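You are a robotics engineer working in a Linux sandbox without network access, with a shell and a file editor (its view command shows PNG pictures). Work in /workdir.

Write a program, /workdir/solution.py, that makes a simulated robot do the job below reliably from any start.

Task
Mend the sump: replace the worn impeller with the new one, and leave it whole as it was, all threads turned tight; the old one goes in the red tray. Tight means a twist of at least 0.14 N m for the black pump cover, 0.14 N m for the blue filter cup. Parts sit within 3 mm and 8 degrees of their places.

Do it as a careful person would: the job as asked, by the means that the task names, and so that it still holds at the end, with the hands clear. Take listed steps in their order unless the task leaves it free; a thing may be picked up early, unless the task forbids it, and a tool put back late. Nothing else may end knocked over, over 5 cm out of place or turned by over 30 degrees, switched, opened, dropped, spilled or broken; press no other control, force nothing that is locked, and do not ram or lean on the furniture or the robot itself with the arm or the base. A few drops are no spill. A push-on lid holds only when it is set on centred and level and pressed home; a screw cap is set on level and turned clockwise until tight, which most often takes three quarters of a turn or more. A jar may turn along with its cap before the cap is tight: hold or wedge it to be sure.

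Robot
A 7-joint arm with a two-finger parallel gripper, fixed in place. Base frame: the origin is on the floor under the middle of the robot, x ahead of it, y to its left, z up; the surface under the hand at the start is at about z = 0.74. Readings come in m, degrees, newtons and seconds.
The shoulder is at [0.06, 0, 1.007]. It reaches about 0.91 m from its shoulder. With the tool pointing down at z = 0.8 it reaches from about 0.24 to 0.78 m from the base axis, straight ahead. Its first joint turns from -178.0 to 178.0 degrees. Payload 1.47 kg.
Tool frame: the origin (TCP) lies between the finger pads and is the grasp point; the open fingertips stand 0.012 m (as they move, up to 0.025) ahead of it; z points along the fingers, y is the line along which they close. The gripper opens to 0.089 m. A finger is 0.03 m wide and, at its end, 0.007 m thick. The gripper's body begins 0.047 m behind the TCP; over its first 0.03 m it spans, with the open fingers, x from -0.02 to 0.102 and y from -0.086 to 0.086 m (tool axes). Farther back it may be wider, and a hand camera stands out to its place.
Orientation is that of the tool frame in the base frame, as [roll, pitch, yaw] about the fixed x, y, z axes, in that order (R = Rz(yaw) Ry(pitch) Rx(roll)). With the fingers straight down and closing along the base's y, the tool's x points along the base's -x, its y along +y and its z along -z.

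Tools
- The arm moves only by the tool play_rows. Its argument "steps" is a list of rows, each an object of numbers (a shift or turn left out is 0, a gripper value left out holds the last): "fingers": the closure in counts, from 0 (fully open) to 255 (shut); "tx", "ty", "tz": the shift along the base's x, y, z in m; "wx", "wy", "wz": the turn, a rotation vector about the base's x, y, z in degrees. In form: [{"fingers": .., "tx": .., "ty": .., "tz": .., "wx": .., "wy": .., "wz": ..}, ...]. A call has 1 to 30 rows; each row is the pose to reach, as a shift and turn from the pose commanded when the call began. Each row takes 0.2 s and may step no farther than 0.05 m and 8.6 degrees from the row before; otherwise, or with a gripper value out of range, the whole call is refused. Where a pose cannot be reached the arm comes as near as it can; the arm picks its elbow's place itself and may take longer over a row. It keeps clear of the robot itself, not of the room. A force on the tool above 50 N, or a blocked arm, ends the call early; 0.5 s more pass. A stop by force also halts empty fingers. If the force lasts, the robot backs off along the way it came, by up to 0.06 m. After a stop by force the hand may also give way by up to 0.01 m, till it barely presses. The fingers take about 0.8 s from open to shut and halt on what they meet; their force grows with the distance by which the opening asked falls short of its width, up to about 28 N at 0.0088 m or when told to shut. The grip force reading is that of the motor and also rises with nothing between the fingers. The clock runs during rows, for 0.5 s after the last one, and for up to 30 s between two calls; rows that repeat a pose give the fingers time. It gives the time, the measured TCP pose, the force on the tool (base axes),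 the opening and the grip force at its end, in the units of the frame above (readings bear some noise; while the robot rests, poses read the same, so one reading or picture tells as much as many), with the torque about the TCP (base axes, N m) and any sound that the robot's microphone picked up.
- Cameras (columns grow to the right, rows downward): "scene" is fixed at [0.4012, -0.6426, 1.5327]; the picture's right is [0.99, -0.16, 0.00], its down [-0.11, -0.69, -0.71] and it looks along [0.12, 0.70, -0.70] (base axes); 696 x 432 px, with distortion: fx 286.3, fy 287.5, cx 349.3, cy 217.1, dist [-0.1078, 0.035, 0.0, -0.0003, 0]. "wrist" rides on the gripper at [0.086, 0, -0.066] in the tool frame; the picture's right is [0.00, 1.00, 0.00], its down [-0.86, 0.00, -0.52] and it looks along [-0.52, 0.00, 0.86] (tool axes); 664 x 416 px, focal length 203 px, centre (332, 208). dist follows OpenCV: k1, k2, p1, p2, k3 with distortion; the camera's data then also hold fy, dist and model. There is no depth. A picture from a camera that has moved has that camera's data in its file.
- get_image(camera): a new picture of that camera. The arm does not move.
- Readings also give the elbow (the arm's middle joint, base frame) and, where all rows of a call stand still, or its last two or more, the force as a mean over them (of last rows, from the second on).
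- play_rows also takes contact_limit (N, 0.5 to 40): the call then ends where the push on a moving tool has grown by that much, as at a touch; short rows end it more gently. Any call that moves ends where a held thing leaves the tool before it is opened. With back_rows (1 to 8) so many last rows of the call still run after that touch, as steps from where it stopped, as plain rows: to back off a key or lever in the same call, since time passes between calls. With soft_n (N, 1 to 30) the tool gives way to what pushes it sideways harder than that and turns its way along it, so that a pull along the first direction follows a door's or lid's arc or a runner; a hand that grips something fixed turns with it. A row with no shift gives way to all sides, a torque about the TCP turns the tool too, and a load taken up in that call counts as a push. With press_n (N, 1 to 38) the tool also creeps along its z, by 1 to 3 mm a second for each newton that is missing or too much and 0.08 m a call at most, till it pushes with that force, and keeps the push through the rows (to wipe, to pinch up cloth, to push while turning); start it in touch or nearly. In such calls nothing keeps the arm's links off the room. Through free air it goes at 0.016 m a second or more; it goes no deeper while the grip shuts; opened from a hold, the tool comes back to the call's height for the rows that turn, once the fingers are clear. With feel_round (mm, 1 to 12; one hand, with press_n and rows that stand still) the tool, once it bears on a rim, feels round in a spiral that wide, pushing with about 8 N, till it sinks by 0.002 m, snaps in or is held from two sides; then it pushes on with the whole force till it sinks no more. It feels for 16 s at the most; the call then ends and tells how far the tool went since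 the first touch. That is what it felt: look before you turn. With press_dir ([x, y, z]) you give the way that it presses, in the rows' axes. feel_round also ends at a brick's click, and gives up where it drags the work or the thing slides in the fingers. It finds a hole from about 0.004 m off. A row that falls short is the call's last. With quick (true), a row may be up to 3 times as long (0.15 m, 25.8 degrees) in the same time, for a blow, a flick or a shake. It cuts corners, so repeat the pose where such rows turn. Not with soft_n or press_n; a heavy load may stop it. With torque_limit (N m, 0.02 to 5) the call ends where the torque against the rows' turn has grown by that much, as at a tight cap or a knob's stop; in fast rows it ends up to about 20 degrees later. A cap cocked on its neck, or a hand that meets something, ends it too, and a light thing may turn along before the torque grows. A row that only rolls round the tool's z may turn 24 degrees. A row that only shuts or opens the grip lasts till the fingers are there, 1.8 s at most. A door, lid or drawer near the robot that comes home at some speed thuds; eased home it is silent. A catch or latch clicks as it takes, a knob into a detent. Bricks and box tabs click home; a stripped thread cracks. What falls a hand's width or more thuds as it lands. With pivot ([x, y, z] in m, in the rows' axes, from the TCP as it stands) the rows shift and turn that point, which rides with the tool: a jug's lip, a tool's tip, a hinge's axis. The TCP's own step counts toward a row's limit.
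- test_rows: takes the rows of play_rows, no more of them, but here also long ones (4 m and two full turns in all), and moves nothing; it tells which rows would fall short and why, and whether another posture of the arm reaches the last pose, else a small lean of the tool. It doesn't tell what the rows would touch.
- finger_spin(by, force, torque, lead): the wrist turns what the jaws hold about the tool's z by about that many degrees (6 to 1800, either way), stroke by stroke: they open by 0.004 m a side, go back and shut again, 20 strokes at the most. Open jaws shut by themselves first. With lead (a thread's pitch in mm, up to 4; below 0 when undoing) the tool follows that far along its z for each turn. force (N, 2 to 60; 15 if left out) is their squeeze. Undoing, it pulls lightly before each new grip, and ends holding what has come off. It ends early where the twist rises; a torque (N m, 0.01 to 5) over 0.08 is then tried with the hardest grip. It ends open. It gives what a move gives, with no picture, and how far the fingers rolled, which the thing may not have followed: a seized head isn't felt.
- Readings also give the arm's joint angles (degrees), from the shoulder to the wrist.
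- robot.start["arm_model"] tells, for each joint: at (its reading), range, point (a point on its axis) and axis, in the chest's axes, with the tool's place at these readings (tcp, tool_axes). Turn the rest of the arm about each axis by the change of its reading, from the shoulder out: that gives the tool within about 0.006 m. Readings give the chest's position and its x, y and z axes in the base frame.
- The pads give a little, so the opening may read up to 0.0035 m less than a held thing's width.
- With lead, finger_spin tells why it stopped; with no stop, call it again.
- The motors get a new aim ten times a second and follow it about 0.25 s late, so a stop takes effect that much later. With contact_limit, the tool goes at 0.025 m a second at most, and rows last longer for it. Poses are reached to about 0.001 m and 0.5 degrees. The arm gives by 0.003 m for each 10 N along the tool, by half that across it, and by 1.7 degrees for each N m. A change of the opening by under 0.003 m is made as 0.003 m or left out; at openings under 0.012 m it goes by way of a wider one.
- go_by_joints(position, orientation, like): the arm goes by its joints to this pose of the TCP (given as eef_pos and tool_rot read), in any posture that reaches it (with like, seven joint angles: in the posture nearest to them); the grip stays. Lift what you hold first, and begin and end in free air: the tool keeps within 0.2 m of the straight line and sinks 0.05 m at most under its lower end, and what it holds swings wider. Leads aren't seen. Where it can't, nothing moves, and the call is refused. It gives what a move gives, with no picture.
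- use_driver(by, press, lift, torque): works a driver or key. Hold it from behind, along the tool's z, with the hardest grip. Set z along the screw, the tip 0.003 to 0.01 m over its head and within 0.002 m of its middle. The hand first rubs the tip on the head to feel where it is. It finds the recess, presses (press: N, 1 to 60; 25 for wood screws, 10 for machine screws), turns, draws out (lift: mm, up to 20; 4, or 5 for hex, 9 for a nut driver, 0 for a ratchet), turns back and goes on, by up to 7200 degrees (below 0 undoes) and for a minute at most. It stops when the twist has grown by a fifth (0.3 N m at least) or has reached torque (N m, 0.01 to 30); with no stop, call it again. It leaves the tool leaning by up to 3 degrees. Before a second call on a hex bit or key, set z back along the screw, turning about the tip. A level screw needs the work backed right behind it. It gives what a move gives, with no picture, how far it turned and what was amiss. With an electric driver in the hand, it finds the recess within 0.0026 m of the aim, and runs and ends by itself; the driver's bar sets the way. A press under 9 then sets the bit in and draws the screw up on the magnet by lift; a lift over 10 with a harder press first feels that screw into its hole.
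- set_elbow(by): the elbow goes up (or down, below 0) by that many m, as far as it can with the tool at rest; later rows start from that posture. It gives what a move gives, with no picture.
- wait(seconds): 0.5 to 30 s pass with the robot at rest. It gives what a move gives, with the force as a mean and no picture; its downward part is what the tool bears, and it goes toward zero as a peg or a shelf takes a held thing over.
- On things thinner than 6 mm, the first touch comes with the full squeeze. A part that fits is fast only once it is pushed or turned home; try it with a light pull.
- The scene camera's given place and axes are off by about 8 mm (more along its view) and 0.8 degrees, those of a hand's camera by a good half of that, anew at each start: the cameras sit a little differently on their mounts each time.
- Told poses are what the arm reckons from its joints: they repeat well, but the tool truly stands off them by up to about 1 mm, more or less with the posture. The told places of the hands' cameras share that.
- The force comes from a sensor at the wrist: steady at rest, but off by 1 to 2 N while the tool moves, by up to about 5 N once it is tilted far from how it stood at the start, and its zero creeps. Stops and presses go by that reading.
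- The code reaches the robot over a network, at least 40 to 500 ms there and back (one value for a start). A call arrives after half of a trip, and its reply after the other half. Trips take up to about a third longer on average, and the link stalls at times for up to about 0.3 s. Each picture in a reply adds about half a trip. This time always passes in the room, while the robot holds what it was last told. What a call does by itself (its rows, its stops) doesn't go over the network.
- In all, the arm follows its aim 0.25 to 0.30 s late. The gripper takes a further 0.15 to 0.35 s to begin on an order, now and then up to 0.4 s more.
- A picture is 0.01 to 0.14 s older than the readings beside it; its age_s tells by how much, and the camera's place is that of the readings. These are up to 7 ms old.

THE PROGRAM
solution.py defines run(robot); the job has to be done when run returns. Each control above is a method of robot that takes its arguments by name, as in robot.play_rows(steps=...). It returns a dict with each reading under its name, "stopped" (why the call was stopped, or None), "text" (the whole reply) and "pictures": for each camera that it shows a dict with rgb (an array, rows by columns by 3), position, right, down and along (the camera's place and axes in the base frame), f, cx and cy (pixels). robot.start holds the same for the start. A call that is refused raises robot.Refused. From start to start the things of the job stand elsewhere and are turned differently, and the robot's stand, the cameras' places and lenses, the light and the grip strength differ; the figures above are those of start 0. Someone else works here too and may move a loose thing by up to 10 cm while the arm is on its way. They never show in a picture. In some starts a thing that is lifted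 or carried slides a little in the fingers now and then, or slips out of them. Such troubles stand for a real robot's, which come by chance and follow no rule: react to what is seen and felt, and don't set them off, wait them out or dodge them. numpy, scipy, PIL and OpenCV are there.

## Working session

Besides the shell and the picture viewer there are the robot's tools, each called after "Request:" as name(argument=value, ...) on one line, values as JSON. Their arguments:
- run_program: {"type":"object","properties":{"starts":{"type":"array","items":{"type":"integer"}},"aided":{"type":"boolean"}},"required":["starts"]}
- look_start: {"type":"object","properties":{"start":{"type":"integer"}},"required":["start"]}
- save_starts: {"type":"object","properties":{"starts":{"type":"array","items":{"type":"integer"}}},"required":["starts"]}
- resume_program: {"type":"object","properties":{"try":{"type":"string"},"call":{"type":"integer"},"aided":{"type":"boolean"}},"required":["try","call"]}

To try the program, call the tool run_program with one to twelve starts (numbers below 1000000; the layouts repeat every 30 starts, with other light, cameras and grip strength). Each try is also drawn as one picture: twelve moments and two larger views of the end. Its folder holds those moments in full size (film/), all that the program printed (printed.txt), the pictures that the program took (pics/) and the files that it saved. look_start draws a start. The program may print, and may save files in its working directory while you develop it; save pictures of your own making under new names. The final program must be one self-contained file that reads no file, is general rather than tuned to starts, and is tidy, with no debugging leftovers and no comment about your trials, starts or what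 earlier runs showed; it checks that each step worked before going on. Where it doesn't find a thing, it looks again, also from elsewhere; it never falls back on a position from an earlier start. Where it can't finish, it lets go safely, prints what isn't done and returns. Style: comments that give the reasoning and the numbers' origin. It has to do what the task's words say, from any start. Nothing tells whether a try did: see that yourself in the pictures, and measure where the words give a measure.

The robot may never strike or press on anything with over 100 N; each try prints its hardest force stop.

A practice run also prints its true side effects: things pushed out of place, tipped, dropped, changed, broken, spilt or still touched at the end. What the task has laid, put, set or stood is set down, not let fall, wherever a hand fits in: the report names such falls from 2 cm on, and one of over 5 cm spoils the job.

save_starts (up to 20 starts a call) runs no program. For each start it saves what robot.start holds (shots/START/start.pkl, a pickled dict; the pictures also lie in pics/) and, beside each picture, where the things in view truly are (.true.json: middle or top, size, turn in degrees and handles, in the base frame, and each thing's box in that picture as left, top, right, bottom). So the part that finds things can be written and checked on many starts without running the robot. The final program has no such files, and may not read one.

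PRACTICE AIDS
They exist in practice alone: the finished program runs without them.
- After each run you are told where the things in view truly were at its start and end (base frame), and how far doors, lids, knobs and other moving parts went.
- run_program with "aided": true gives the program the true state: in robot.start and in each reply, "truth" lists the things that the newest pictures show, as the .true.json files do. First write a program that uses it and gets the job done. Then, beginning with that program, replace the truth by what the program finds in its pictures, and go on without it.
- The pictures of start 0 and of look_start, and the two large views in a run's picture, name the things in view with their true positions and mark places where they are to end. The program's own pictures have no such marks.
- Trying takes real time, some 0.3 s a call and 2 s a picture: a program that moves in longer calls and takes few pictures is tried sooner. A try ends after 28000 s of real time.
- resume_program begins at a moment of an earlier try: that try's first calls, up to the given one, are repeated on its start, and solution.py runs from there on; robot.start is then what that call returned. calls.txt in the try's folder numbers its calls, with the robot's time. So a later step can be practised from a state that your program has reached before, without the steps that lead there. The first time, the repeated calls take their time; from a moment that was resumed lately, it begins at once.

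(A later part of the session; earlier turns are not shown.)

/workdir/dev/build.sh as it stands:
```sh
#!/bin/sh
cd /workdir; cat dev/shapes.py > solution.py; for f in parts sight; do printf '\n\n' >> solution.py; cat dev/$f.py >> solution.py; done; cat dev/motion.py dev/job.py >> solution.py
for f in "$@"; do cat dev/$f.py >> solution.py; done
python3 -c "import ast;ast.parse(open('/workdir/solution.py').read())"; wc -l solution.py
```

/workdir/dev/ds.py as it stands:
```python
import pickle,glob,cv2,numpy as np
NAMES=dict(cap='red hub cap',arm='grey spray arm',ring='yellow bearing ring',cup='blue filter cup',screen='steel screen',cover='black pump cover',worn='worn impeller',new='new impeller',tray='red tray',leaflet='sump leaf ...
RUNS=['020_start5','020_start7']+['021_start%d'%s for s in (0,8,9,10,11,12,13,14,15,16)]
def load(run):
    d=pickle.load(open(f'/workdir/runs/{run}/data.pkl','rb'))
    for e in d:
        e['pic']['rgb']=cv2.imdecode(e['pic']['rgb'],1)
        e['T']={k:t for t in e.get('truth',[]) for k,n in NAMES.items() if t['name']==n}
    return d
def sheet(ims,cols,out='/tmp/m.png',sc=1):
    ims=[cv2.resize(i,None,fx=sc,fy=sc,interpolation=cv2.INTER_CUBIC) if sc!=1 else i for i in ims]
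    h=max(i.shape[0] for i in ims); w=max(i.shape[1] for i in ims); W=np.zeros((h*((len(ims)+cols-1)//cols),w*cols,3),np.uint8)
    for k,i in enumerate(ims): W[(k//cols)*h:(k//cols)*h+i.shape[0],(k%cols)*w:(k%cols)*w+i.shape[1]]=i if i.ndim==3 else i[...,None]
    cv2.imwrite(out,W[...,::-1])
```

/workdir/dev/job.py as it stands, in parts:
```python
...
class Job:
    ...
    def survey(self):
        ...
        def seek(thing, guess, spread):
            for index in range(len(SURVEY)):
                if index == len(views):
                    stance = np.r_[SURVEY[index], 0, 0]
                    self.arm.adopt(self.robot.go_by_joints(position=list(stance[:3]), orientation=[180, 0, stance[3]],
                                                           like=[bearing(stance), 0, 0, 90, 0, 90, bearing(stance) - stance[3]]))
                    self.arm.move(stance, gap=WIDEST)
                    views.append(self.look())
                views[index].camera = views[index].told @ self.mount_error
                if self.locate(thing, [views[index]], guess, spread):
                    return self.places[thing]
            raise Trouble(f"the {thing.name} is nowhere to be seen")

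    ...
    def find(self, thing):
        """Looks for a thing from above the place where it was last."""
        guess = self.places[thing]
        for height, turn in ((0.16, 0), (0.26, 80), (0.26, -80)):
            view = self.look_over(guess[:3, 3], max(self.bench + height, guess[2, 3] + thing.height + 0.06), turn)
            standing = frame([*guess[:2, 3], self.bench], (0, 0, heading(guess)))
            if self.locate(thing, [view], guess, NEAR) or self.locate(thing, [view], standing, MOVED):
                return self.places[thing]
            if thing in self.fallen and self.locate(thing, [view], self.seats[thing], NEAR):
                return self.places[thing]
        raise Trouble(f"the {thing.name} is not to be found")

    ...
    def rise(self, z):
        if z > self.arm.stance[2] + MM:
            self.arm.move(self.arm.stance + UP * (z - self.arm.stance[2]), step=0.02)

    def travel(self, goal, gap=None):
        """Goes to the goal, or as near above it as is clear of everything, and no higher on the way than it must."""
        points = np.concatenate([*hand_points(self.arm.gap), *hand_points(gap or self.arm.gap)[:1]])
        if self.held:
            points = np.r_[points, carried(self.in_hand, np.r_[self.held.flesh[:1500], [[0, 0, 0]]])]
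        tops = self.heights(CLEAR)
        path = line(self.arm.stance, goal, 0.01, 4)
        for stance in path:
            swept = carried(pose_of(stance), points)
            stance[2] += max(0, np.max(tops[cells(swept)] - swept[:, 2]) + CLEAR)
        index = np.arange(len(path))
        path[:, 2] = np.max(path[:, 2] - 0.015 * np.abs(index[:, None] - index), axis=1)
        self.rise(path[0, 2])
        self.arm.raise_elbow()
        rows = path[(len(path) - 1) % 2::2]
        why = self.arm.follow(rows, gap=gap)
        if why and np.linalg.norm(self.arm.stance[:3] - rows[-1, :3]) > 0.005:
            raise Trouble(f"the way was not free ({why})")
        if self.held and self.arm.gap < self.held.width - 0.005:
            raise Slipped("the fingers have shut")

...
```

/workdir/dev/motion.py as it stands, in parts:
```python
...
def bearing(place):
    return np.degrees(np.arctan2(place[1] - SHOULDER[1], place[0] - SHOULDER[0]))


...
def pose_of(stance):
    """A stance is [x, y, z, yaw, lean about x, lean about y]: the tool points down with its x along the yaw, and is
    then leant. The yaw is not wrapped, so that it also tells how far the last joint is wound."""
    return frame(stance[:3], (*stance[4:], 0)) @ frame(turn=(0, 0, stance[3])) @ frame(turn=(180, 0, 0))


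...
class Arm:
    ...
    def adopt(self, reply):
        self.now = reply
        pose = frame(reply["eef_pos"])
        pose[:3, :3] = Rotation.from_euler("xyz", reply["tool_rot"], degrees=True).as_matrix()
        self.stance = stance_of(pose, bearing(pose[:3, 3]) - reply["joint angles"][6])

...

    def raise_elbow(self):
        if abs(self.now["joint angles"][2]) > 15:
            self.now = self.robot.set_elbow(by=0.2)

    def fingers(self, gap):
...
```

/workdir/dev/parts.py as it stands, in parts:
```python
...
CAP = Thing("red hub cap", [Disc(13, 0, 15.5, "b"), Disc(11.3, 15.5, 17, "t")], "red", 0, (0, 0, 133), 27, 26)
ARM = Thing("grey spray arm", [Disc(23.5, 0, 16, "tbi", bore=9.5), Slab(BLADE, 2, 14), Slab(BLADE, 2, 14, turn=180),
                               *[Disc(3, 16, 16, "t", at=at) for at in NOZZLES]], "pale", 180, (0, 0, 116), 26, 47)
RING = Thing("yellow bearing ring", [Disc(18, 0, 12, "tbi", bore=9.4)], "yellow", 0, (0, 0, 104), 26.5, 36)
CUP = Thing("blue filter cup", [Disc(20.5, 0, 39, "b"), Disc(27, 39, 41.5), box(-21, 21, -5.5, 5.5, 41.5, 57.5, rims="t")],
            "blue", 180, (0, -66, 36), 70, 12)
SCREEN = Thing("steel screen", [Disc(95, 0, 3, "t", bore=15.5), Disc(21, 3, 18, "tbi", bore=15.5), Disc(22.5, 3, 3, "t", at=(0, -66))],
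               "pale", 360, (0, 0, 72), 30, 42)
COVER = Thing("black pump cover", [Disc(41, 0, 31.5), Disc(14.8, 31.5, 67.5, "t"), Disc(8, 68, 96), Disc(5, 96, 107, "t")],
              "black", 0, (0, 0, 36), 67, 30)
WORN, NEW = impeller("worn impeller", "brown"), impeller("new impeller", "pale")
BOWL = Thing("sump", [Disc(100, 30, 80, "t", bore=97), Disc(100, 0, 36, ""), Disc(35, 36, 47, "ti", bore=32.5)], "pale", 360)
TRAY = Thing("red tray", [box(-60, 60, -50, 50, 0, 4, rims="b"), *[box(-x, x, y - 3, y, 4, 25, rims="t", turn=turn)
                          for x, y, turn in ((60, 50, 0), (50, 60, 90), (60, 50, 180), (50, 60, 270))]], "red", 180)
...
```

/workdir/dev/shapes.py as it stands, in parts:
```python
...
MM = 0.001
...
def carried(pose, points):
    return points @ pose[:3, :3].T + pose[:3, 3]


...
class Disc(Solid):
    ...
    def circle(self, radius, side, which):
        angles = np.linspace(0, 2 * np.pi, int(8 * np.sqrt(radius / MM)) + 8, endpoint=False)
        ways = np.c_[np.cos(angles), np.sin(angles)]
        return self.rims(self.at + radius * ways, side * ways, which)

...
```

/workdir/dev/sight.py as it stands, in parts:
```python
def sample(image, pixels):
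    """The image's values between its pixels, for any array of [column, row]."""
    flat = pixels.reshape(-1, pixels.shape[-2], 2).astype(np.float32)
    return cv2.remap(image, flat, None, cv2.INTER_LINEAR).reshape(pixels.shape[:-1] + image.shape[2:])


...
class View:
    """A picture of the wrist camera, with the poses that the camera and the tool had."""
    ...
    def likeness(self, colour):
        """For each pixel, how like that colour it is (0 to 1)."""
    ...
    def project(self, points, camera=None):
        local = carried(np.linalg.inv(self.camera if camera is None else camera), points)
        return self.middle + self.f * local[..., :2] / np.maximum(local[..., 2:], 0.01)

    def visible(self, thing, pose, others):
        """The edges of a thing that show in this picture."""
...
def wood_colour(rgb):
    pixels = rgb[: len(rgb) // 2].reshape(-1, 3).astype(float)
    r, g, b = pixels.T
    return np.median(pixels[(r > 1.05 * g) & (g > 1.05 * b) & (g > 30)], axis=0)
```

```bash
cd /workdir; head -3 runs/024_start2/joints.txt | cut -c1-120; grep -h -i -B2 -A3 "left the tool\|slip" runs/02[01]_start*/events.txt | cut -c1-230 | head -50; grep -n "did not\|Trouble\|left\|sinks\|!" runs/024_start2/events.txt | cut -c1-100
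```

```text
1 go_by_joints [-38.6, -10.7, 8.0, 98.2, 1.7, 92.6, 139.5] [0.4197, -0.2006, 1.15] [179.8, 0.0, -170.1] [0.2, 0.2, 0.2] 
2 play_rows [-38.6, -10.7, 8.2, 98.0, 1.7, 92.7, 139.7] [0.4206, -0.1992, 1.1503] [179.8, 0.0, -170.2] [0.1, 0.0, 0.2] [
4 play_rows [-32.3, 33.5, 13.1, 72.8, -7.5, 74.4, 74.0] [0.6391, -0.2499, 0.9595] [-179.8, -0.1, -93.3] [0.2, -0.1, 0.3]
   ['heard: pop'] 28
  SLID arm call 43 t 71.8 [-0.7, 0.1, 7.9, 0.0, 0.0] gap 0.0471 tcp [ 0.3   -0.26   0.929] None
  SLID arm call 44 t 73.7 [0.6, 8.7, 11.8, -1.0, 0.0] gap 0.0334 tcp [ 0.299 -0.261  0.786] stopped in row 5: the held thing left the tool; the commande
  STOP stopped in row 5: the held thing left the tool; the commanded pose is now the measured one 44
  LOST arm [ 0.2993 -0.2606  0.7859] 0.0334 {'name': 'grey spray arm', 'centre': [0.291, -0.26, 0.748], 'size': [0.324, 0.047, 0.016], 'yaw': -91.0, 'tilt': 0, 'foot_top_z': [0.74, 0.756]}
  lies {'name': 'grey spray arm', 'centre': [0.291, -0.26, 0.748], 'size': [0.324, 0.047, 0.016], 'yaw': -91.0, 'tilt': 0, 'foot_top_z': [0.74, 0.756]}
unscrew cup 0.0043
--
unscrew cup 0.0034
unscrew cover 0.0038
  SLID worn call 137 t 224.3 [23.7, 1.1, 52.7, 4.0, 7.0] gap 0.0 tcp [ 0.65  -0.21   0.881] stopped in row 2: the held thing left the tool; the commande
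  STOP stopped in row 2: the held thing left the tool; the commanded pose is now the measured one 137
  LOST worn [ 0.6501 -0.2101  0.8806] 0.0 {'name': 'worn impeller', 'centre': [0.649, -0.234, 0.802], 'size': [0.054, 0.054, 0.025], 'yaw': -86.0, 'tilt': 7, 'foot_top_z': [0.786, 0.819]}
  lies {'name': 'worn impeller', 'centre': [0.649, -0.234, 0.802], 'size': [0.054, 0.054, 0.025], 'yaw': -86.0, 'tilt': 7, 'foot_top_z': [0.786, 0.819]}
  LOST worn [ 0.6505 -0.2104  0.9306] 0.06 {'name': 'worn impeller', 'centre': [0.649, -0.234, 0.802], 'size': [0.054, 0.054, 0.025], 'yaw': -86.0, 'tilt': 7, 'foot_top_z': [0.786, 0.819]}
--
   ['heard: pop'] 28
unscrew cup 0.0033
  SLID screen call 97 t 156.4 [0.6, 0.2, 87.4, -1.0, 0.0] gap 0.0088 tcp [ 0.65  -0.259  0.929] stopped in row 3: the held thing left the tool; the commande
  STOP stopped in row 3: the held thing left the tool; the commanded pose is now the measured one 97
  LOST screen [ 0.6503 -0.2592  0.9294] 0.0088 {'name': 'steel screen', 'centre': [0.65, -0.26, 0.821], 'size': [0.19, 0.19, 0.018], 'yaw': -91.0, 'tilt': 0, 'foot_top_z': [0.812, 0.83]}
  lies {'name': 'steel screen', 'centre': [0.65, -0.26, 0.821], 'size': [0.19, 0.19, 0.018], 'yaw': -91.0, 'tilt': 0, 'foot_top_z': [0.812, 0.83]}
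unscrew cover 0.0037
--
  MOVED ring call 265 t 453.2 [0.44, -0.111, 0.746] -90.0 -> [0.5, -0.062, 0.746] -83.0 tilt 0 tcp [ 0.44  -0.111  0.801]
fit ring direct 0.0000
  SLID arm call 292 t 491.0 [-0.3, -6.3, 159.4, 2.1, 0.0] gap 0.0139 tcp [ 0.442 -0.49   0.926] stopped in row 5: the held thing left the tool; the commande
  STOP stopped in row 5: the held thing left the tool; the commanded pose is now the measured one 292
  LOST arm [ 0.4419 -0.4895  0.9264] 0.0139 {'name': 'grey spray arm', 'centre': [0.449, -0.489, 0.748], 'size': [0.324, 0.047, 0.016], 'yaw': -88.0, 'tilt': 0, 'foot_top_z': [0.74, 0.756]}
  lies {'name': 'grey spray arm', 'centre': [0.449, -0.489, 0.748], 'size': [0.324, 0.047, 0.016], 'yaw': -88.0, 'tilt': 0, 'foot_top_z': [0.74, 0.756]}
fit arm direct 0.0000
120:[185 357] > sinks_to
122:[186 359] < sinks_to 1.0 left 0.0007
132:[204 392] > sinks_to
134:[205 395] < sinks_to 1.0 left 0.0002
156:[270 515] > sinks_to
158:[271 520] < sinks_to 1.0 left 0.0000
169:[291 551] > sinks_to
171:[292 554] < sinks_to 1.0 left 0.0002
193:[352 659] > sinks_to
195:[353 662] < sinks_to 1.0 left -0.0001
207:[373 697] > sinks_to
209:[374 700] < sinks_to 1.0 left 0.0001
220:[392 730] > sinks_to
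222:[393 732] < sinks_to 0.0 left 0.0079
224:[397 736] > sinks_to
228:[400 743] < sinks_to 1.0 left 0.0008
```

```bash
cd /workdir; python3 - <<'E'
p='dev/job.py'; s=open(p).read()
s=s.replace("""        self.arm.raise_elbow()
""","")
s=s.replace("""                    self.arm.adopt(self.robot.go_by_joints(position=list(stance[:3]), orientation=[180, 0, stance[3]],
                                                           like=[bearing(stance), 0, 0, 90, 0, 90, bearing(stance) - stance[3]]))
""","""                    self.arm.go_upright(stance)
""")
s=s.replace("""        guess = self.places[thing]
        for height""","""        guess = self.places[thing]
        if abs(self.arm.now["joint angles"][2]) > 30:
            self.rise(self.bench + 0.25)
            self.arm.go_upright(self.arm.stance)
        for height""")
open(p,'w').write(s)
p='dev/motion.py'; s=open(p).read()
s=s.replace("""    def raise_elbow(self):
        if abs(self.now["joint angles"][2]) > 15:
            self.now = self.robot.set_elbow(by=0.2)
""","""    def go_upright(self, stance):
        \"\"\"Goes by the joints to a stance in free air, with the elbow in the upright plane through the tool.\"\"\"
        angles = Rotation.from_matrix(pose_of(stance)[:3, :3]).as_euler("xyz", degrees=True)
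        self.adopt(self.robot.go_by_joints(position=stance[:3].tolist(), orientation=angles.tolist(),
                                           like=[bearing(stance), 0, 0, 90, 0, 90, bearing(stance) - stance[3]]))
""")
open(p,'w').write(s)
E
sh dev/build.sh harness
cat > dev/sum.sh <<'E'
#!/bin/sh
# short digest of a batch: dev/sum.sh 025
for d in /workdir/runs/$1_*; do echo "== $(basename $d)"; grep -h " ! \|left the tool\|out of reach\|blocked\|thud\|crack" $d/events.txt | cut -c1-170 | head -${2:-8}; done
E
chmod +x dev/sum.sh
```

```text
1088 solution.py
```

Request:
run_program(starts=[0,1,5,7,8,9,14,17], aided=true)

```text
start 0: the program ran to its end; ended at 898 s after 421 calls; force stops 0; side effects: none; picture: runs/025_start0/film.png
truly, at the start (base frame, m): new impeller middle [0.58, -0.467, 0.752], turned 61.0 degrees; steel screen middle [0.65, -0.26, 0.821], turned -90.0 degrees; yellow bearing ring middle [0.65, -0.26, 0.85], turned -90.0 degrees; grey spray arm middle [0.65, -0.26, 0.864], turned -90.0 degrees; black pump cover middle [0.65, -0.26, 0.83], turned -90.0 degrees; blue filter cup middle [0.584, -0.26, 0.805], turned -90.0 degrees; red hub cap middle [0.65, -0.26, 0.882], turned -90.0 degrees; sump tray top [0.76, 0.04, 0.744], turned -90.0 degrees
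truly, at the end (base frame, m): steel screen middle [0.65, -0.261, 0.821], turned -91.0 degrees; grey spray arm middle [0.65, -0.261, 0.864], turned -90.0 degrees; blue filter cup middle [0.584, -0.26, 0.805], turned -91.0 degrees; red hub cap middle [0.65, -0.26, 0.882], turned -90.0 degrees; worn impeller middle [0.761, 0.04, 0.756], turned 3.0 degrees; sump tray top [0.76, 0.04, 0.744], turned -90.0 degrees; red tray middle [0.76, 0.04, 0.752], turned -90.0 degrees
black pump cover: turned by 362 degrees to 0.28 N m
blue filter cup: turned by 362 degrees to 0.35 N m
The sump is mended and whole; the worn impeller lies in the red tray.

start 1: the program ran to its end; ended at 740 s after 441 calls; force stops 0; side effects: none; picture: runs/025_start1/film.png
truly, at the start (base frame, m): new impeller middle [0.418, -0.54, 0.752], turned -131.0 degrees; steel screen middle [0.65, -0.36, 0.821], turned -90.0 degrees; grey spray arm middle [0.65, -0.36, 0.864], turned -90.0 degrees; black pump cover middle [0.65, -0.36, 0.83], turned -90.0 degrees; blue filter cup middle [0.584, -0.36, 0.805], turned -90.0 degrees; red hub cap middle [0.65, -0.36, 0.882], turned -90.0 degrees; sump tray top [0.76, -0.06, 0.744], turned -90.0 degrees
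truly, at the end (base frame, m): steel screen middle [0.65, -0.361, 0.821], turned -90.0 degrees; grey spray arm middle [0.65, -0.359, 0.864], turned -90.0 degrees; black pump cover middle [0.65, -0.36, 0.83], turned -85.0 degrees; blue filter cup middle [0.584, -0.36, 0.805], turned -90.0 degrees; red hub cap middle [0.65, -0.36, 0.882], turned -90.0 degrees; worn impeller middle [0.761, -0.06, 0.756], turned -5.0 degrees; sump tray top [0.76, -0.06, 0.744], turned -90.0 degrees; sump leaflet middle [0.895, -0.613, 0.873], turned -85.0 degrees; red tray middle [0.76, -0.06, 0.752], turned -90.0 degrees
black pump cover: turned by 356 degrees to 0.26 N m
The blue filter cup left the fingers.
blue filter cup: turned by 361 degrees to 0.28 N m
The sump is mended and whole; the worn impeller lies in the red tray.

start 5: the program ran to its end; ended at 830 s after 447 calls; force stops 1, the hardest at 50 N; side effects: none; picture: runs/025_start5/film.png
truly, at the start (base frame, m): new impeller middle [0.639, -0.499, 0.752], turned -24.0 degrees; steel screen middle [0.65, -0.26, 0.821], turned -90.0 degrees; yellow bearing ring middle [0.65, -0.26, 0.85], turned -90.0 degrees; grey spray arm middle [0.65, -0.26, 0.864], turned -90.0 degrees; black pump cover middle [0.65, -0.26, 0.83], turned -90.0 degrees; blue filter cup middle [0.584, -0.26, 0.805], turned -90.0 degrees; red hub cap middle [0.65, -0.26, 0.882], turned -90.0 degrees; sump tray top [0.76, 0.04, 0.744], turned -90.0 degrees
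truly, at the end (base frame, m): steel screen middle [0.65, -0.26, 0.821], turned -90.0 degrees; grey spray arm middle [0.651, -0.26, 0.864], turned -90.0 degrees; black pump cover middle [0.65, -0.26, 0.83], turned -89.0 degrees; blue filter cup middle [0.584, -0.26, 0.805], turned -91.0 degrees; red hub cap middle [0.65, -0.26, 0.882], turned -90.0 degrees; worn impeller middle [0.761, 0.04, 0.756], turned 3.0 degrees; sump tray top [0.76, 0.04, 0.744], turned -90.0 degrees; red tray middle [0.76, 0.04, 0.752], turned -90.0 degrees; sump leaflet middle [0.829, -0.64, 0.873], turned -100.0 degrees
black pump cover: turned by 362 degrees to 0.40 N m
blue filter cup: turned by 361 degrees to 0.45 N m
The sump is mended and whole; the worn impeller lies in the red tray.

start 7: the program ran to its end; ended at 826 s after 417 calls; force stops 0; side effects: none; picture: runs/025_start7/film.png
truly, at the start (base frame, m): new impeller middle [0.681, -0.54, 0.752], turned 77.0 degrees; steel screen middle [0.65, -0.26, 0.821], turned -90.0 degrees; yellow bearing ring middle [0.65, -0.26, 0.85], turned -90.0 degrees; grey spray arm middle [0.65, -0.26, 0.864], turned -90.0 degrees; black pump cover middle [0.65, -0.26, 0.83], turned -90.0 degrees; blue filter cup middle [0.584, -0.26, 0.805], turned -90.0 degrees; red hub cap middle [0.65, -0.26, 0.882], turned -90.0 degrees; sump tray top [0.76, 0.04, 0.744], turned -90.0 degrees
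truly, at the end (base frame, m): steel screen middle [0.65, -0.26, 0.821], turned -90.0 degrees; yellow bearing ring middle [0.65, -0.26, 0.85], turned -90.0 degrees; grey spray arm middle [0.65, -0.261, 0.864], turned -90.0 degrees; black pump cover middle [0.65, -0.26, 0.83], turned -83.0 degrees; blue filter cup middle [0.584, -0.26, 0.805], turned -83.0 degrees; red hub cap middle [0.65, -0.26, 0.882], turned -90.0 degrees; worn impeller middle [0.76, 0.039, 0.756], turned 3.0 degrees; sump tray top [0.76, 0.04, 0.744], turned -90.0 degrees; sump leaflet middle [0.893, -0.528, 0.873], turned -100.0 degrees; red tray middle [0.76, 0.04, 0.752], turned -90.0 degrees
black pump cover: turned by 354 degrees to 0.26 N m
The steel screen left the fingers.
blue filter cup: turned by 354 degrees to 0.28 N m
The sump is mended and whole; the worn impeller lies in the red tray.

start 8: the program ran to its end; ended at 123 s after 72 calls; force stops 0; side effects: none; picture: runs/025_start8/film.png
truly, at the start (base frame, m): new impeller middle [0.464, -0.358, 0.752], turned -115.0 degrees; steel screen middle [0.65, -0.26, 0.821], turned -90.0 degrees; yellow bearing ring middle [0.65, -0.26, 0.85], turned -90.0 degrees; grey spray arm middle [0.65, -0.26, 0.864], turned -90.0 degrees; black pump cover middle [0.65, -0.26, 0.83], turned -90.0 degrees; blue filter cup middle [0.584, -0.26, 0.805], turned -90.0 degrees; red hub cap middle [0.65, -0.26, 0.882], turned -90.0 degrees; sump tray top [0.76, 0.04, 0.744], turned -90.0 degrees
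truly, at the end (base frame, m): new impeller middle [0.464, -0.358, 0.752], turned -115.0 degrees; steel screen middle [0.65, -0.26, 0.821], turned -90.0 degrees; yellow bearing ring middle [0.65, -0.26, 0.85], turned -90.0 degrees; grey spray arm middle [0.65, -0.26, 0.864], turned -90.0 degrees; black pump cover middle [0.65, -0.26, 0.83], turned -90.0 degrees; blue filter cup middle [0.584, -0.26, 0.805], turned -90.0 degrees; red hub cap middle [0.65, -0.26, 0.882], turned -90.0 degrees; sump tray top [0.76, 0.04, 0.744], turned -90.0 degrees; red tray middle [0.76, 0.04, 0.752], turned -90.0 degrees
Trouble: the blue filter cup is nowhere to be seen.
Trouble: the blue filter cup is nowhere to be seen.
Trouble: the blue filter cup is nowhere to be seen.
Trouble: the blue filter cup is nowhere to be seen.
Trouble: the blue filter cup is nowhere to be seen.
Trouble: the blue filter cup is nowhere to be seen.
Giving up: the blue filter cup is nowhere to be seen. Not done: finding the sump, the tray and the new impeller; taking off the red hub cap; taking off the grey spray arm; taking off the yellow bearing ring; taking off the blue filter cup; taking off the steel screen; taking off the black pump cover; laying the worn impeller in the red tray; fitting the new impeller; fitting the black pump cover; fitting the steel screen; fitting the blue filter cup; fitting the yellow bearing ring; fitting the grey spray arm; fitting the red hub cap and pressing it home.

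start 9: the program ran to its end; ended at 94 s after 51 calls; force stops 0; side effects: none; picture: runs/025_start9/film.png
truly, at the start (base frame, m): new impeller middle [0.677, -0.372, 0.752], turned -10.0 degrees; steel screen middle [0.65, -0.21, 0.821], turned -90.0 degrees; grey spray arm middle [0.65, -0.21, 0.864], turned -90.0 degrees; black pump cover middle [0.65, -0.21, 0.83], turned -90.0 degrees; blue filter cup middle [0.584, -0.21, 0.805], turned -90.0 degrees; red hub cap middle [0.65, -0.21, 0.882], turned -90.0 degrees; sump tray top [0.76, 0.09, 0.744], turned -90.0 degrees
truly, at the end (base frame, m): new impeller middle [0.677, -0.372, 0.752], turned -10.0 degrees; steel screen middle [0.65, -0.21, 0.821], turned -90.0 degrees; yellow bearing ring middle [0.65, -0.21, 0.85], turned -90.0 degrees; grey spray arm middle [0.65, -0.21, 0.864], turned -90.0 degrees; black pump cover middle [0.65, -0.21, 0.83], turned -90.0 degrees; blue filter cup middle [0.584, -0.21, 0.805], turned -90.0 degrees; red hub cap middle [0.443, -0.108, 0.748], turned -109.0 degrees; sump tray top [0.76, 0.09, 0.744], turned -90.0 degrees
The red hub cap left the fingers.
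Trouble: the red hub cap has moved.
Trouble: the red hub cap has moved.
Trouble: the red hub cap has moved.
Trouble: the red hub cap has moved.
Trouble: the red hub cap has moved.
Giving up: the red hub cap has moved. Not done: taking off the red hub cap; taking off the grey spray arm; taking off the yellow bearing ring; taking off the blue filter cup; taking off the steel screen; taking off the black pump cover; laying the worn impeller in the red tray; fitting the new impeller; fitting the black pump cover; fitting the steel screen; fitting the blue filter cup; fitting the yellow bearing ring; fitting the grey spray arm; fitting the red hub cap and pressing it home.

start 14: the program ran to its end; ended at 792 s after 423 calls; force stops 0; side effects: none; picture: runs/025_start14/film.png
truly, at the start (base frame, m): new impeller middle [0.443, -0.148, 0.752], turned -46.0 degrees; steel screen middle [0.65, -0.21, 0.821], turned -90.0 degrees; yellow bearing ring middle [0.65, -0.21, 0.85], turned -90.0 degrees; grey spray arm middle [0.65, -0.21, 0.864], turned -90.0 degrees; black pump cover middle [0.65, -0.21, 0.83], turned -90.0 degrees; blue filter cup middle [0.584, -0.21, 0.805], turned -90.0 degrees; red hub cap middle [0.65, -0.21, 0.882], turned -90.0 degrees; sump tray top [0.76, 0.09, 0.744], turned -90.0 degrees
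truly, at the end (base frame, m): steel screen middle [0.65, -0.21, 0.821], turned -90.0 degrees; yellow bearing ring middle [0.65, -0.21, 0.85], turned -89.0 degrees; grey spray arm middle [0.65, -0.21, 0.864], turned -90.0 degrees; black pump cover middle [0.65, -0.21, 0.83], turned -91.0 degrees; blue filter cup middle [0.584, -0.21, 0.805], turned -90.0 degrees; red hub cap middle [0.65, -0.21, 0.882], turned -90.0 degrees; worn impeller middle [0.761, 0.089, 0.756], turned 7.0 degrees; sump tray top [0.76, 0.09, 0.744], turned -90.0 degrees; red tray middle [0.76, 0.09, 0.752], turned -90.0 degrees; sump leaflet middle [0.774, -0.601, 0.873], turned -90.0 degrees
black pump cover: turned by 362 degrees to 0.34 N m
blue filter cup: turned by 361 degrees to 0.40 N m
The sump is mended and whole; the worn impeller lies in the red tray.

start 17: the program ran to its end; ended at 708 s after 426 calls; force stops 0; side effects: none; picture: runs/025_start17/film.png
truly, at the start (base frame, m): new impeller middle [0.385, -0.436, 0.752], turned 76.0 degrees; steel screen middle [0.65, -0.36, 0.821], turned -90.0 degrees; yellow bearing ring middle [0.65, -0.36, 0.85], turned -90.0 degrees; grey spray arm middle [0.65, -0.36, 0.864], turned -90.0 degrees; black pump cover middle [0.65, -0.36, 0.83], turned -90.0 degrees; blue filter cup middle [0.584, -0.36, 0.805], turned -90.0 degrees; red hub cap middle [0.65, -0.36, 0.882], turned -90.0 degrees; sump tray top [0.76, -0.06, 0.744], turned -90.0 degrees
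truly, at the end (base frame, m): steel screen middle [0.649, -0.36, 0.821], turned -90.0 degrees; grey spray arm middle [0.649, -0.36, 0.864], turned -90.0 degrees; blue filter cup middle [0.584, -0.36, 0.805], turned -83.0 degrees; red hub cap middle [0.65, -0.36, 0.882], turned -90.0 degrees; worn impeller middle [0.76, -0.06, 0.756], turned -5.0 degrees; red tray middle [0.76, -0.06, 0.752], turned -90.0 degrees; sump leaflet middle [0.808, -0.748, 0.873], turned -94.0 degrees
black pump cover: turned by 356 degrees to 0.26 N m
blue filter cup: turned by 355 degrees to 0.26 N m
The sump is mended and whole; the worn impeller lies in the red tray.
```

```bash
/workdir/dev/sum.sh 025
```

```text
== 025_start0
[154 359]     {} None ['out of reach, approached as far as the arm can: row 9 (row 9: the arm is stretched; short by 0.009 m and 0.0 degrees)'] [0.7595, 0.0399, 0.9431] [
== 025_start1
[18 36]     {} None ['out of reach, approached as far as the arm can: row 4 (row 4: the arm is stretched; short by 0.011 m and 0.0 degrees)'] [0.6494, -0.3589, 0.9753] [0
[299 526]     {} row 2: the held thing left the tool; the commanded pose is n [] [0.4298, -0.4198, 0.8258] [-0.1, 0.1, 0.0]
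[299 526] ! put_on stopped in row 2: the held thing left the tool; the commanded pose is now the measured one
[441 740]     {} None ['out of reach, approached as far as the arm can: row 3 (row 3: the arm is stretched; short by 0.019 m and 0.0 degrees)'] [0.6485, -0.3591, 0.9707] 
== 025_start14
== 025_start17
[18 35]     {} None ['out of reach, approached as far as the arm can: row 4 (row 4: the arm is stretched; short by 0.017 m and 0.0 degrees)'] [0.6482, -0.3598, 0.9685] [0
[426 708]     {} None ['out of reach, approached as far as the arm can: row 3 (row 3: the arm is stretched; short by 0.019 m and 0.0 degrees)'] [0.6483, -0.3595, 0.971] [
== 025_start5
[156 321]     {} None ['out of reach, approached as far as the arm can: row 9 (row 9: the arm is stretched; short by 0.017 m and 0.0 degrees)'] [0.7589, 0.0406, 0.9345] [
== 025_start7
[268 550]     {} row 7: the held thing left the tool; the commanded pose is n [] [0.5182, -0.0371, 0.804] [-0.3, 0.2, 0.3]
[268 550] ! put_on stopped in row 7: the held thing left the tool; the commanded pose is now the measured one
== 025_start8
[12 19] ! survey the blue filter cup is nowhere to be seen
[24 40] ! survey the blue filter cup is nowhere to be seen
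[36 62] ! survey the blue filter cup is nowhere to be seen
[48 84] ! survey the blue filter cup is nowhere to be seen
[60 103] ! survey the blue filter cup is nowhere to be seen
[72 123] ! survey the blue filter cup is nowhere to be seen
== 025_start9
[28 62]     {} row 14: the held thing left the tool; the commanded pose is  [] [0.4405, -0.1305, 0.7932] [0.0, -0.3, 0.2]
[28 62] ! park stopped in row 14: the held thing left the tool; the commanded pose is now the measured one
[28 62] ! take_off stopped in row 14: the held thing left the tool; the commanded pose is now the measured one
[34 70] ! take_off the red hub cap has moved
[38 75] ! take_off the red hub cap has moved
[42 80] ! take_off the red hub cap has moved
[46 85] ! take_off the red hub cap has moved
[50 90] ! take_off the red hub cap has moved
```

```bash
cd /workdir; head -6 runs/025_start8/events.txt | cut -c1-170; sed -n '24,40p' runs/025_start9/events.txt | cut -c1-190; grep -n -B8 -A4 "force on\|above" runs/025_start5/events.txt | cut -c1-190 | tail -30
cat > dev/v.py <<'E'
import sys; sys.path.insert(0,'/workdir/dev')
from ds import *
for f in ('shapes','parts','sight','motion','job'): exec(open(f'/workdir/dev/{f}.py').read())
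np.set_printoptions(precision=3,suppress=True,linewidth=170)
PART=dict(cap=CAP,arm=ARM,ring=RING,cup=CUP,screen=SCREEN,cover=COVER,worn=WORN,new=NEW,tray=TRAY,bowl=BOWL)
BYNAME={t.name:t for t in PART.values()}
def view_of(e):
    v=View(e['pic'],e['mount'],e['gap'],wood_colour(e['pic']['rgb']) if e['wood'] is None else e['wood']); v.camera=v.told@e['err']; return v
def others_of(e): return [(BYNAME[n],p) for n,p in e['places'].items()]
def draw(v,things,sc=3,others=(),half=70,centre=None):
    im=cv2.resize(np.clip(v.rgb*1.15,0,255).astype(np.uint8),None,fx=sc,fy=sc,interpolation=cv2.INTER_CUBIC)
    for t,p in things:
        ed=v.visible(t,p,[*things,*others]); px=v.project(carried(p,ed[:,0]))
        for q in px: cv2.circle(im,tuple(np.round((q+.5)*sc-.5).astype(int).tolist()),1,(0,255,0),-1)
    c=v.project(carried(things[0][1],np.array([things[0][0].middle])))[0] if centre is None else v.project(np.array([centre]))[0]
    x,y=np.clip(np.round(c-half).astype(int),0,v.size-2*half)*sc
    return im[y:y+2*half*sc,x:x+2*half*sc]
E
python3 - <<'E'
exec(open('/workdir/dev/v.py').read())
a=load('025_start8'); b=load('025_start9')
print([e['call'] for e in b]); print(wood_colour(a[0]['pic']['rgb']), b[-1]['T']['cap'])
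v=view_of(a[0])
sheet([a[0]['pic']['rgb'],(v.likeness('blue')*255).astype(np.uint8),b[-2]['pic']['rgb'],b[-1]['pic']['rgb']],2)
E
```

```text
[0 0] > survey
[3 3]   loc cup 1 sp 0.35 q 0.32 [0.5805, -0.2619, 0.8048] yaw 0.0 tilt 0.0 d [-19.5, -261.9, 0.0] err [-3.5, -1.9, -0.2] y -90.0 t 0 1.2s
[6 8]   loc cup 1 sp 0.35 q 0.01 [0.6, -0.0008, 0.8048] yaw 0.0 tilt 0.0 d [0.0, -0.8, 0.0] err [16.0, 259.2, -0.2] y -90.0 t 0 1.2s
[9 13]   loc cup 1 sp 0.35 q 0.30 [0.5805, -0.2661, 0.8048] yaw 0.0 tilt 0.0 d [-19.5, -266.1, 0.0] err [-3.5, -6.1, -0.2] y -90.0 t 0 1.7s
[12 19]   loc cup 1 sp 0.35 q 0.33 [0.5815, -0.2487, 0.8048] yaw 0.0 tilt 0.0 d [-18.5, -248.7, 0.0] err [-2.5, 11.3, -0.2] y -90.0 t 0 1.0s
[12 19] ! survey the blue filter cup is nowhere to be seen
[22 51]   loc cap 1 sp 0.006 q 0.60 [0.6504, -0.2116, 0.8825] yaw -90.1 tilt 0.0 d [0.1, -0.0, 0.0] err [0.4, -1.6, 0.5] y -90.0 t 0 0.2s
[26 57]   loc cap 1 sp 0.004 q 0.59 [0.6499, -0.2117, 0.8825] yaw -90.1 tilt 0.0 d [-0.5, -0.1, 0.0] err [-0.1, -1.7, 0.5] y -90.0 t 0 0.3s
[26 57] > park
[27 59]     {} None ['heard: pop'] [0.6508, -0.2122, 0.9265] [0.0, -0.1, -0.1]
[28 62]     {} row 14: the held thing left the tool; the commanded pose is  [] [0.4405, -0.1305, 0.7932] [0.0, -0.3, 0.2]
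[28 62] ! park stopped in row 14: the held thing left the tool; the commanded pose is now the measured one
[28 62] ! take_off stopped in row 14: the held thing left the tool; the commanded pose is now the measured one
[29 64] > take_off red hub cap
[32 68]   loc cap 1 sp 0.015 q 0.45 [0.4429, -0.1232, 0.7743] yaw -90.1 tilt 0.0 d [2.8, 7.2, 0.0] err [-0.1, -15.2, 26.3] y -109.0 t 0 0.2s
[32 68] > plan_grip red hub cap
[32 68] < plan_grip [  0.443   -0.1232   0.7928 -90.1092   0.0213   0.0285] 
[34 70]   loc cap 1 sp 0.006 q 0.23 [0.4432, -0.1292, 0.7743] yaw -90.1 tilt 0.0 d [0.3, -6.0, 0.0] err [0.2, -21.2, 26.3] y -109.0 t 0 0.3s
[34 70] ! take_off the red hub cap has moved
[34 70] > take_off red hub cap
[36 73]   loc cap 1 sp 0.015 q 0.41 [0.4436, -0.1222, 0.7743] yaw -90.1 tilt 0.0 d [0.7, 1.1, 0.0] err [0.6, -14.2, 26.3] y -109.0 t 0 0.3s
[36 73] > plan_grip red hub cap
[36 73] < plan_grip [  0.4436  -0.1222   0.7928 -90.1092   0.0213   0.0285] 
87-[137 280] > discard worn impeller
88-[142 292]   loc tray 1 sp 0.015 q 0.63 [0.7613, 0.0401, 0.7522] yaw -90.2 tilt 0.0 d [-2.6, 3.0, -0.0] err [1.3, 0.1, 0.2] y -90.0 t 0 0.4s
89-[144 297]   loc impeller 1 sp 0.015 q 0.61 [0.6515, -0.2597, 0.7902] yaw -90.2 tilt 0.0 d [-0.0, 0.3, 0.0] err [1.5, 0.3, 0.2] y -90.0 t 0 0.3s
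90-[144 297] > plan_grip worn impeller
91-[144 297] < plan_grip [  0.6515  -0.2597   0.8167 -90.1951   0.       0.    ] 
92-[146 300]   loc impeller 1 sp 0.006 q 0.62 [0.6514, -0.2594, 0.7902] yaw -89.9 tilt 0.0 d [-0.1, 0.3, 0.0] err [1.4, 0.6, 0.2] y -90.0 t 0 0.4s
93-[150 306]   loc impeller 1 sp 0.004 q 0.48 [0.651, -0.2595, 0.7902] yaw -89.9 tilt 0.0 d [-0.3, -0.1, 0.0] err [1.0, 0.5, -0.8] y -90.0 t 0 0.4s
94-[153 312]   loc tray 1 sp 0.13 q 0.44 [0.7604, 0.0404, 0.7522] yaw -90.1 tilt 0.0 d [-0.8, 0.3, 0.0] err [0.4, 0.4, 0.2] y -90.0 t 0 1.2s
95:[154 317]     {'contact_limit': 3} row 6: the force on the tool passed its limit at 50 N (the r [] [0.7604, 0.0409, 0.7825] [-1.0, -0.1, 0.6]
96-[156 321]     {} None ['out of reach, approached as far as the arm can: row 9 (row 9: the arm is stretched; short by 0.017 m and 0.0 degrees)'] [0.7589, 0.0406, 0.9345] [-0.8, -0.3, -0.3]
97-[159 326]   loc tray 1 sp 0.015 q 0.64 [0.7613, 0.0402, 0.7522] yaw -90.1 tilt 0.0 d [0.9, -0.3, 0.0] err [1.3, 0.2, 0.2] y -90.0 t 0 0.4s
98-[161 328]   loc impeller 1 sp 0.015 q 0.48 [0.7623, 0.0402, 0.7562] yaw -0.1 tilt 0.0 d [1.7, -0.2, 0.0] err [1.3, 0.2, 0.2] y 3.0 t 0 0.4s
99-[161 328] > put_on new impeller
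[3, 5, 7, 9, 11, 13, 20, 22, 26, 32, 34, 36, 38, 40, 42, 44, 46, 48, 50]
[136.  98.  69.] {'name': 'red hub cap', 'centre': [0.443, -0.108, 0.748], 'size': [0.026, 0.026, 0.017], 'yaw': -109.0, 'tilt': 0, 'foot_top_z': [0.74, 0.757]}
```

View /tmp/m.png

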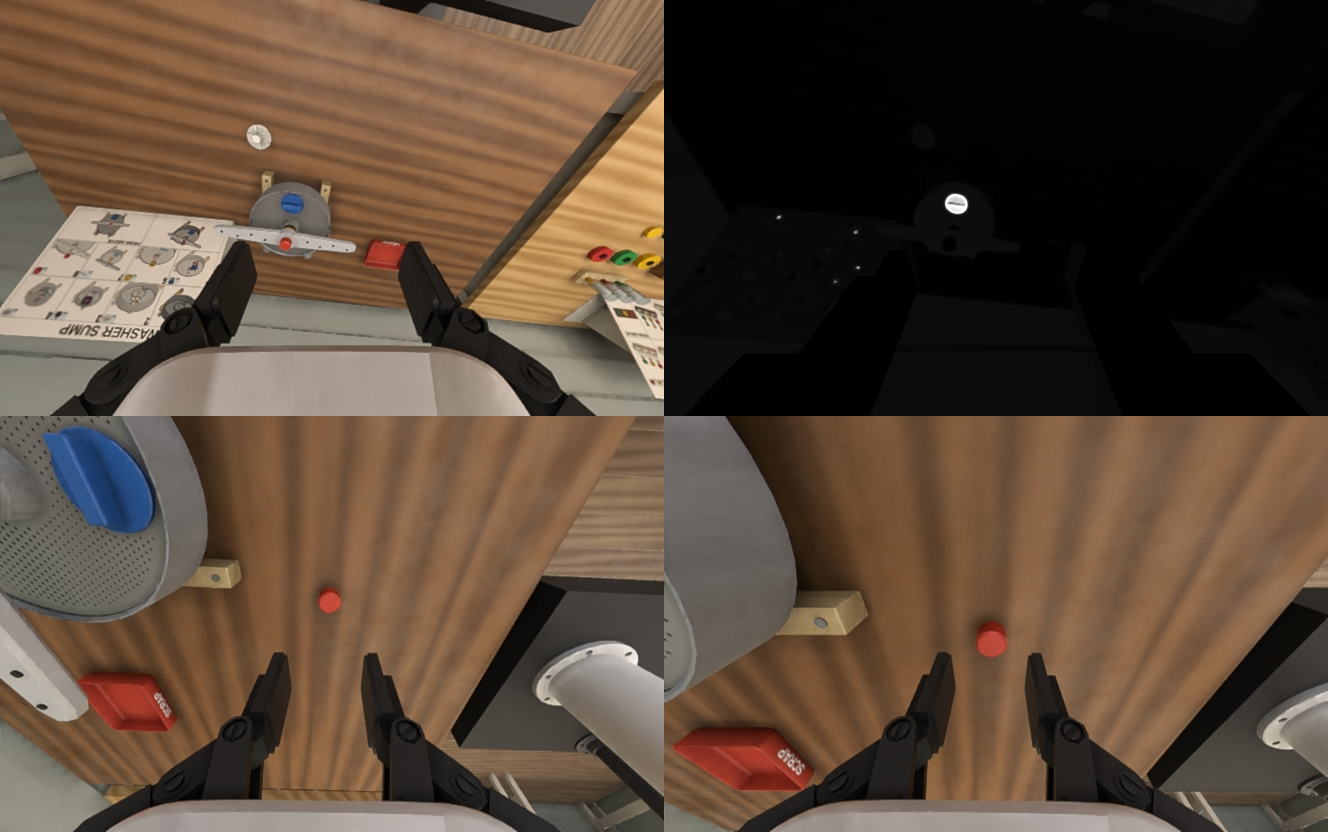

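```bash
cd /workdir; python3 - <<'E'
import cv2,numpy as np
ims=[cv2.imread(f'/workdir/runs/025_start{s}/map.png')[::-1,::-1] for s in (0,1,7,9)]
cv2.imwrite('/tmp/m.png',np.vstack([np.hstack(ims[:2]),np.hstack(ims[2:])]))
E
grep -h "sp 0.35\|sp 0.09" runs/025_start{0,1,5,7,9,14,17}/events.txt | awk '{print $4,$9}' | tr '\n' ';'; echo; grep -h "< sinks_to" runs/025*/events.txt | awk '{print $5,$7}' | tr '\n' ';'
```

```text
cup 0.43;arm 0.65;tray 0.46;impeller 0.54;cup 0.41;arm 0.65;tray 0.41;impeller 0.45;cup 0.45;arm 0.48;tray 0.46;impeller 0.41;cup 0.39;arm 0.53;tray 0.43;impeller 0.46;cup 0.41;arm 0.58;tray 0.50;impeller 0.47;cup 0.41;arm 0.58;tray 0.45;impeller 0.23;impeller 0.19;impeller 0.44;cup 0.38;arm 0.45;tray 0.44;impeller 0.49;
0.0 0.0127;0.0 0.0129;1.0 -0.0030;1.0 -0.0003;1.0 -0.0007;1.0 -0.0007;1.0 -0.0005;1.0 -0.0004;1.0 0.0008;0.0 0.0134;0.0 0.0137;1.0 -0.0030;1.0 0.0002;1.0 -0.0030;1.0 0.0002;1.0 -0.0030;1.0 -0.0000;1.0 0.0015;0.0 0.0128;1.0 0.0002;1.0 -0.0003;1.0 -0.0005;1.0 -0.0001;1.0 -0.0000;1.0 -0.0002;1.0 0.0006;0.0 0.0134;0.0 0.0134;1.0 0.0005;1.0 0.0001;1.0 0.0003;1.0 0.0000;1.0 -0.0004;1.0 0.0002;1.0 0.0009;1.0 0.0000;1.0 -0.0002;1.0 -0.0004;1.0 0.0002;1.0 -0.0004;0.0 0.0133;1.0 0.0002;0.0 0.0074;1.0 0.0007;0.0 0.0131;0.0 0.0137;1.0 0.0006;1.0 -0.0002;1.0 -0.0002;1.0 -0.0001;1.0 -0.0002;1.0 -0.0002;1.0 0.0010;
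```

View /tmp/m.png

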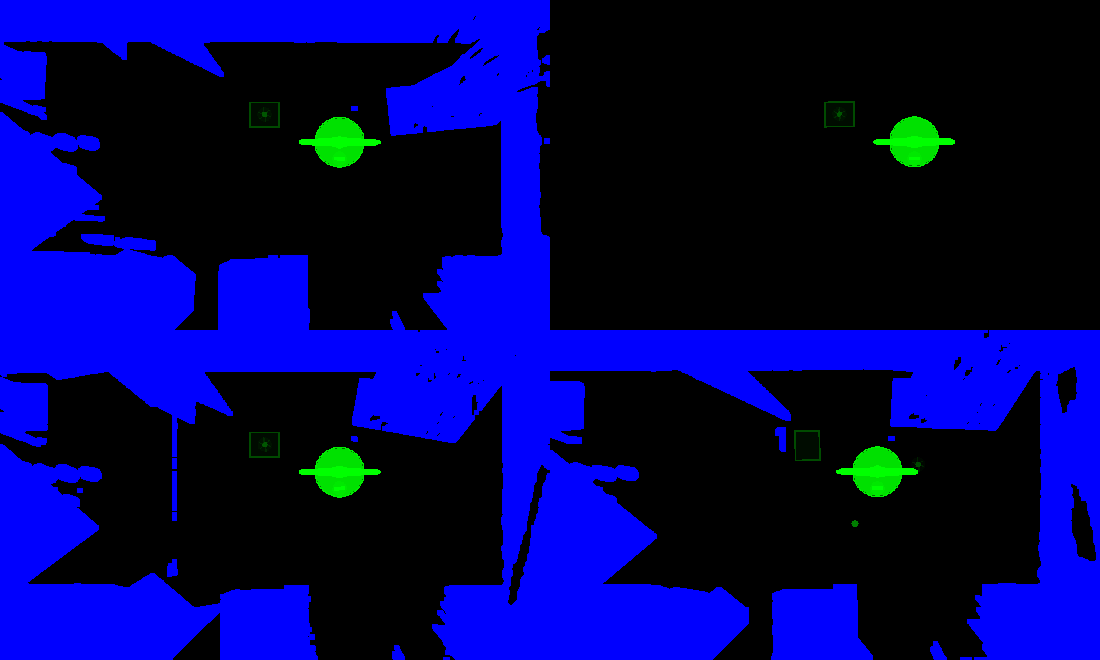

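```bash
cd /workdir; python3 - <<'E'
exec(open('/workdir/dev/v.py').read())
ims=[]
for run,idx in (('025_start0',(0,2,4)),('025_start1',(0,2,4)),('025_start14',(0,2,4))):
    d=load(run); S=d[-1]['places']['sump']
    for i in idx:
        e=d[i]; e['err']=d[-1]['err']; v=view_of(e)
        g=np.stack([*np.meshgrid(np.arange(-200,200)*MM,np.arange(200,-200,-1)*MM),np.full((400,400),0.02)],-1)
        im=np.clip(sample(v.rgb,v.project(carried(S,g)))*1.2,0,255).astype(np.uint8)
        for k in range(0,400,50): im[k,::4]=(0,255,0); im[::4,k]=(0,255,0)
        ims.append(im)
sheet(ims,3)
E
```

```text
(no output)
```

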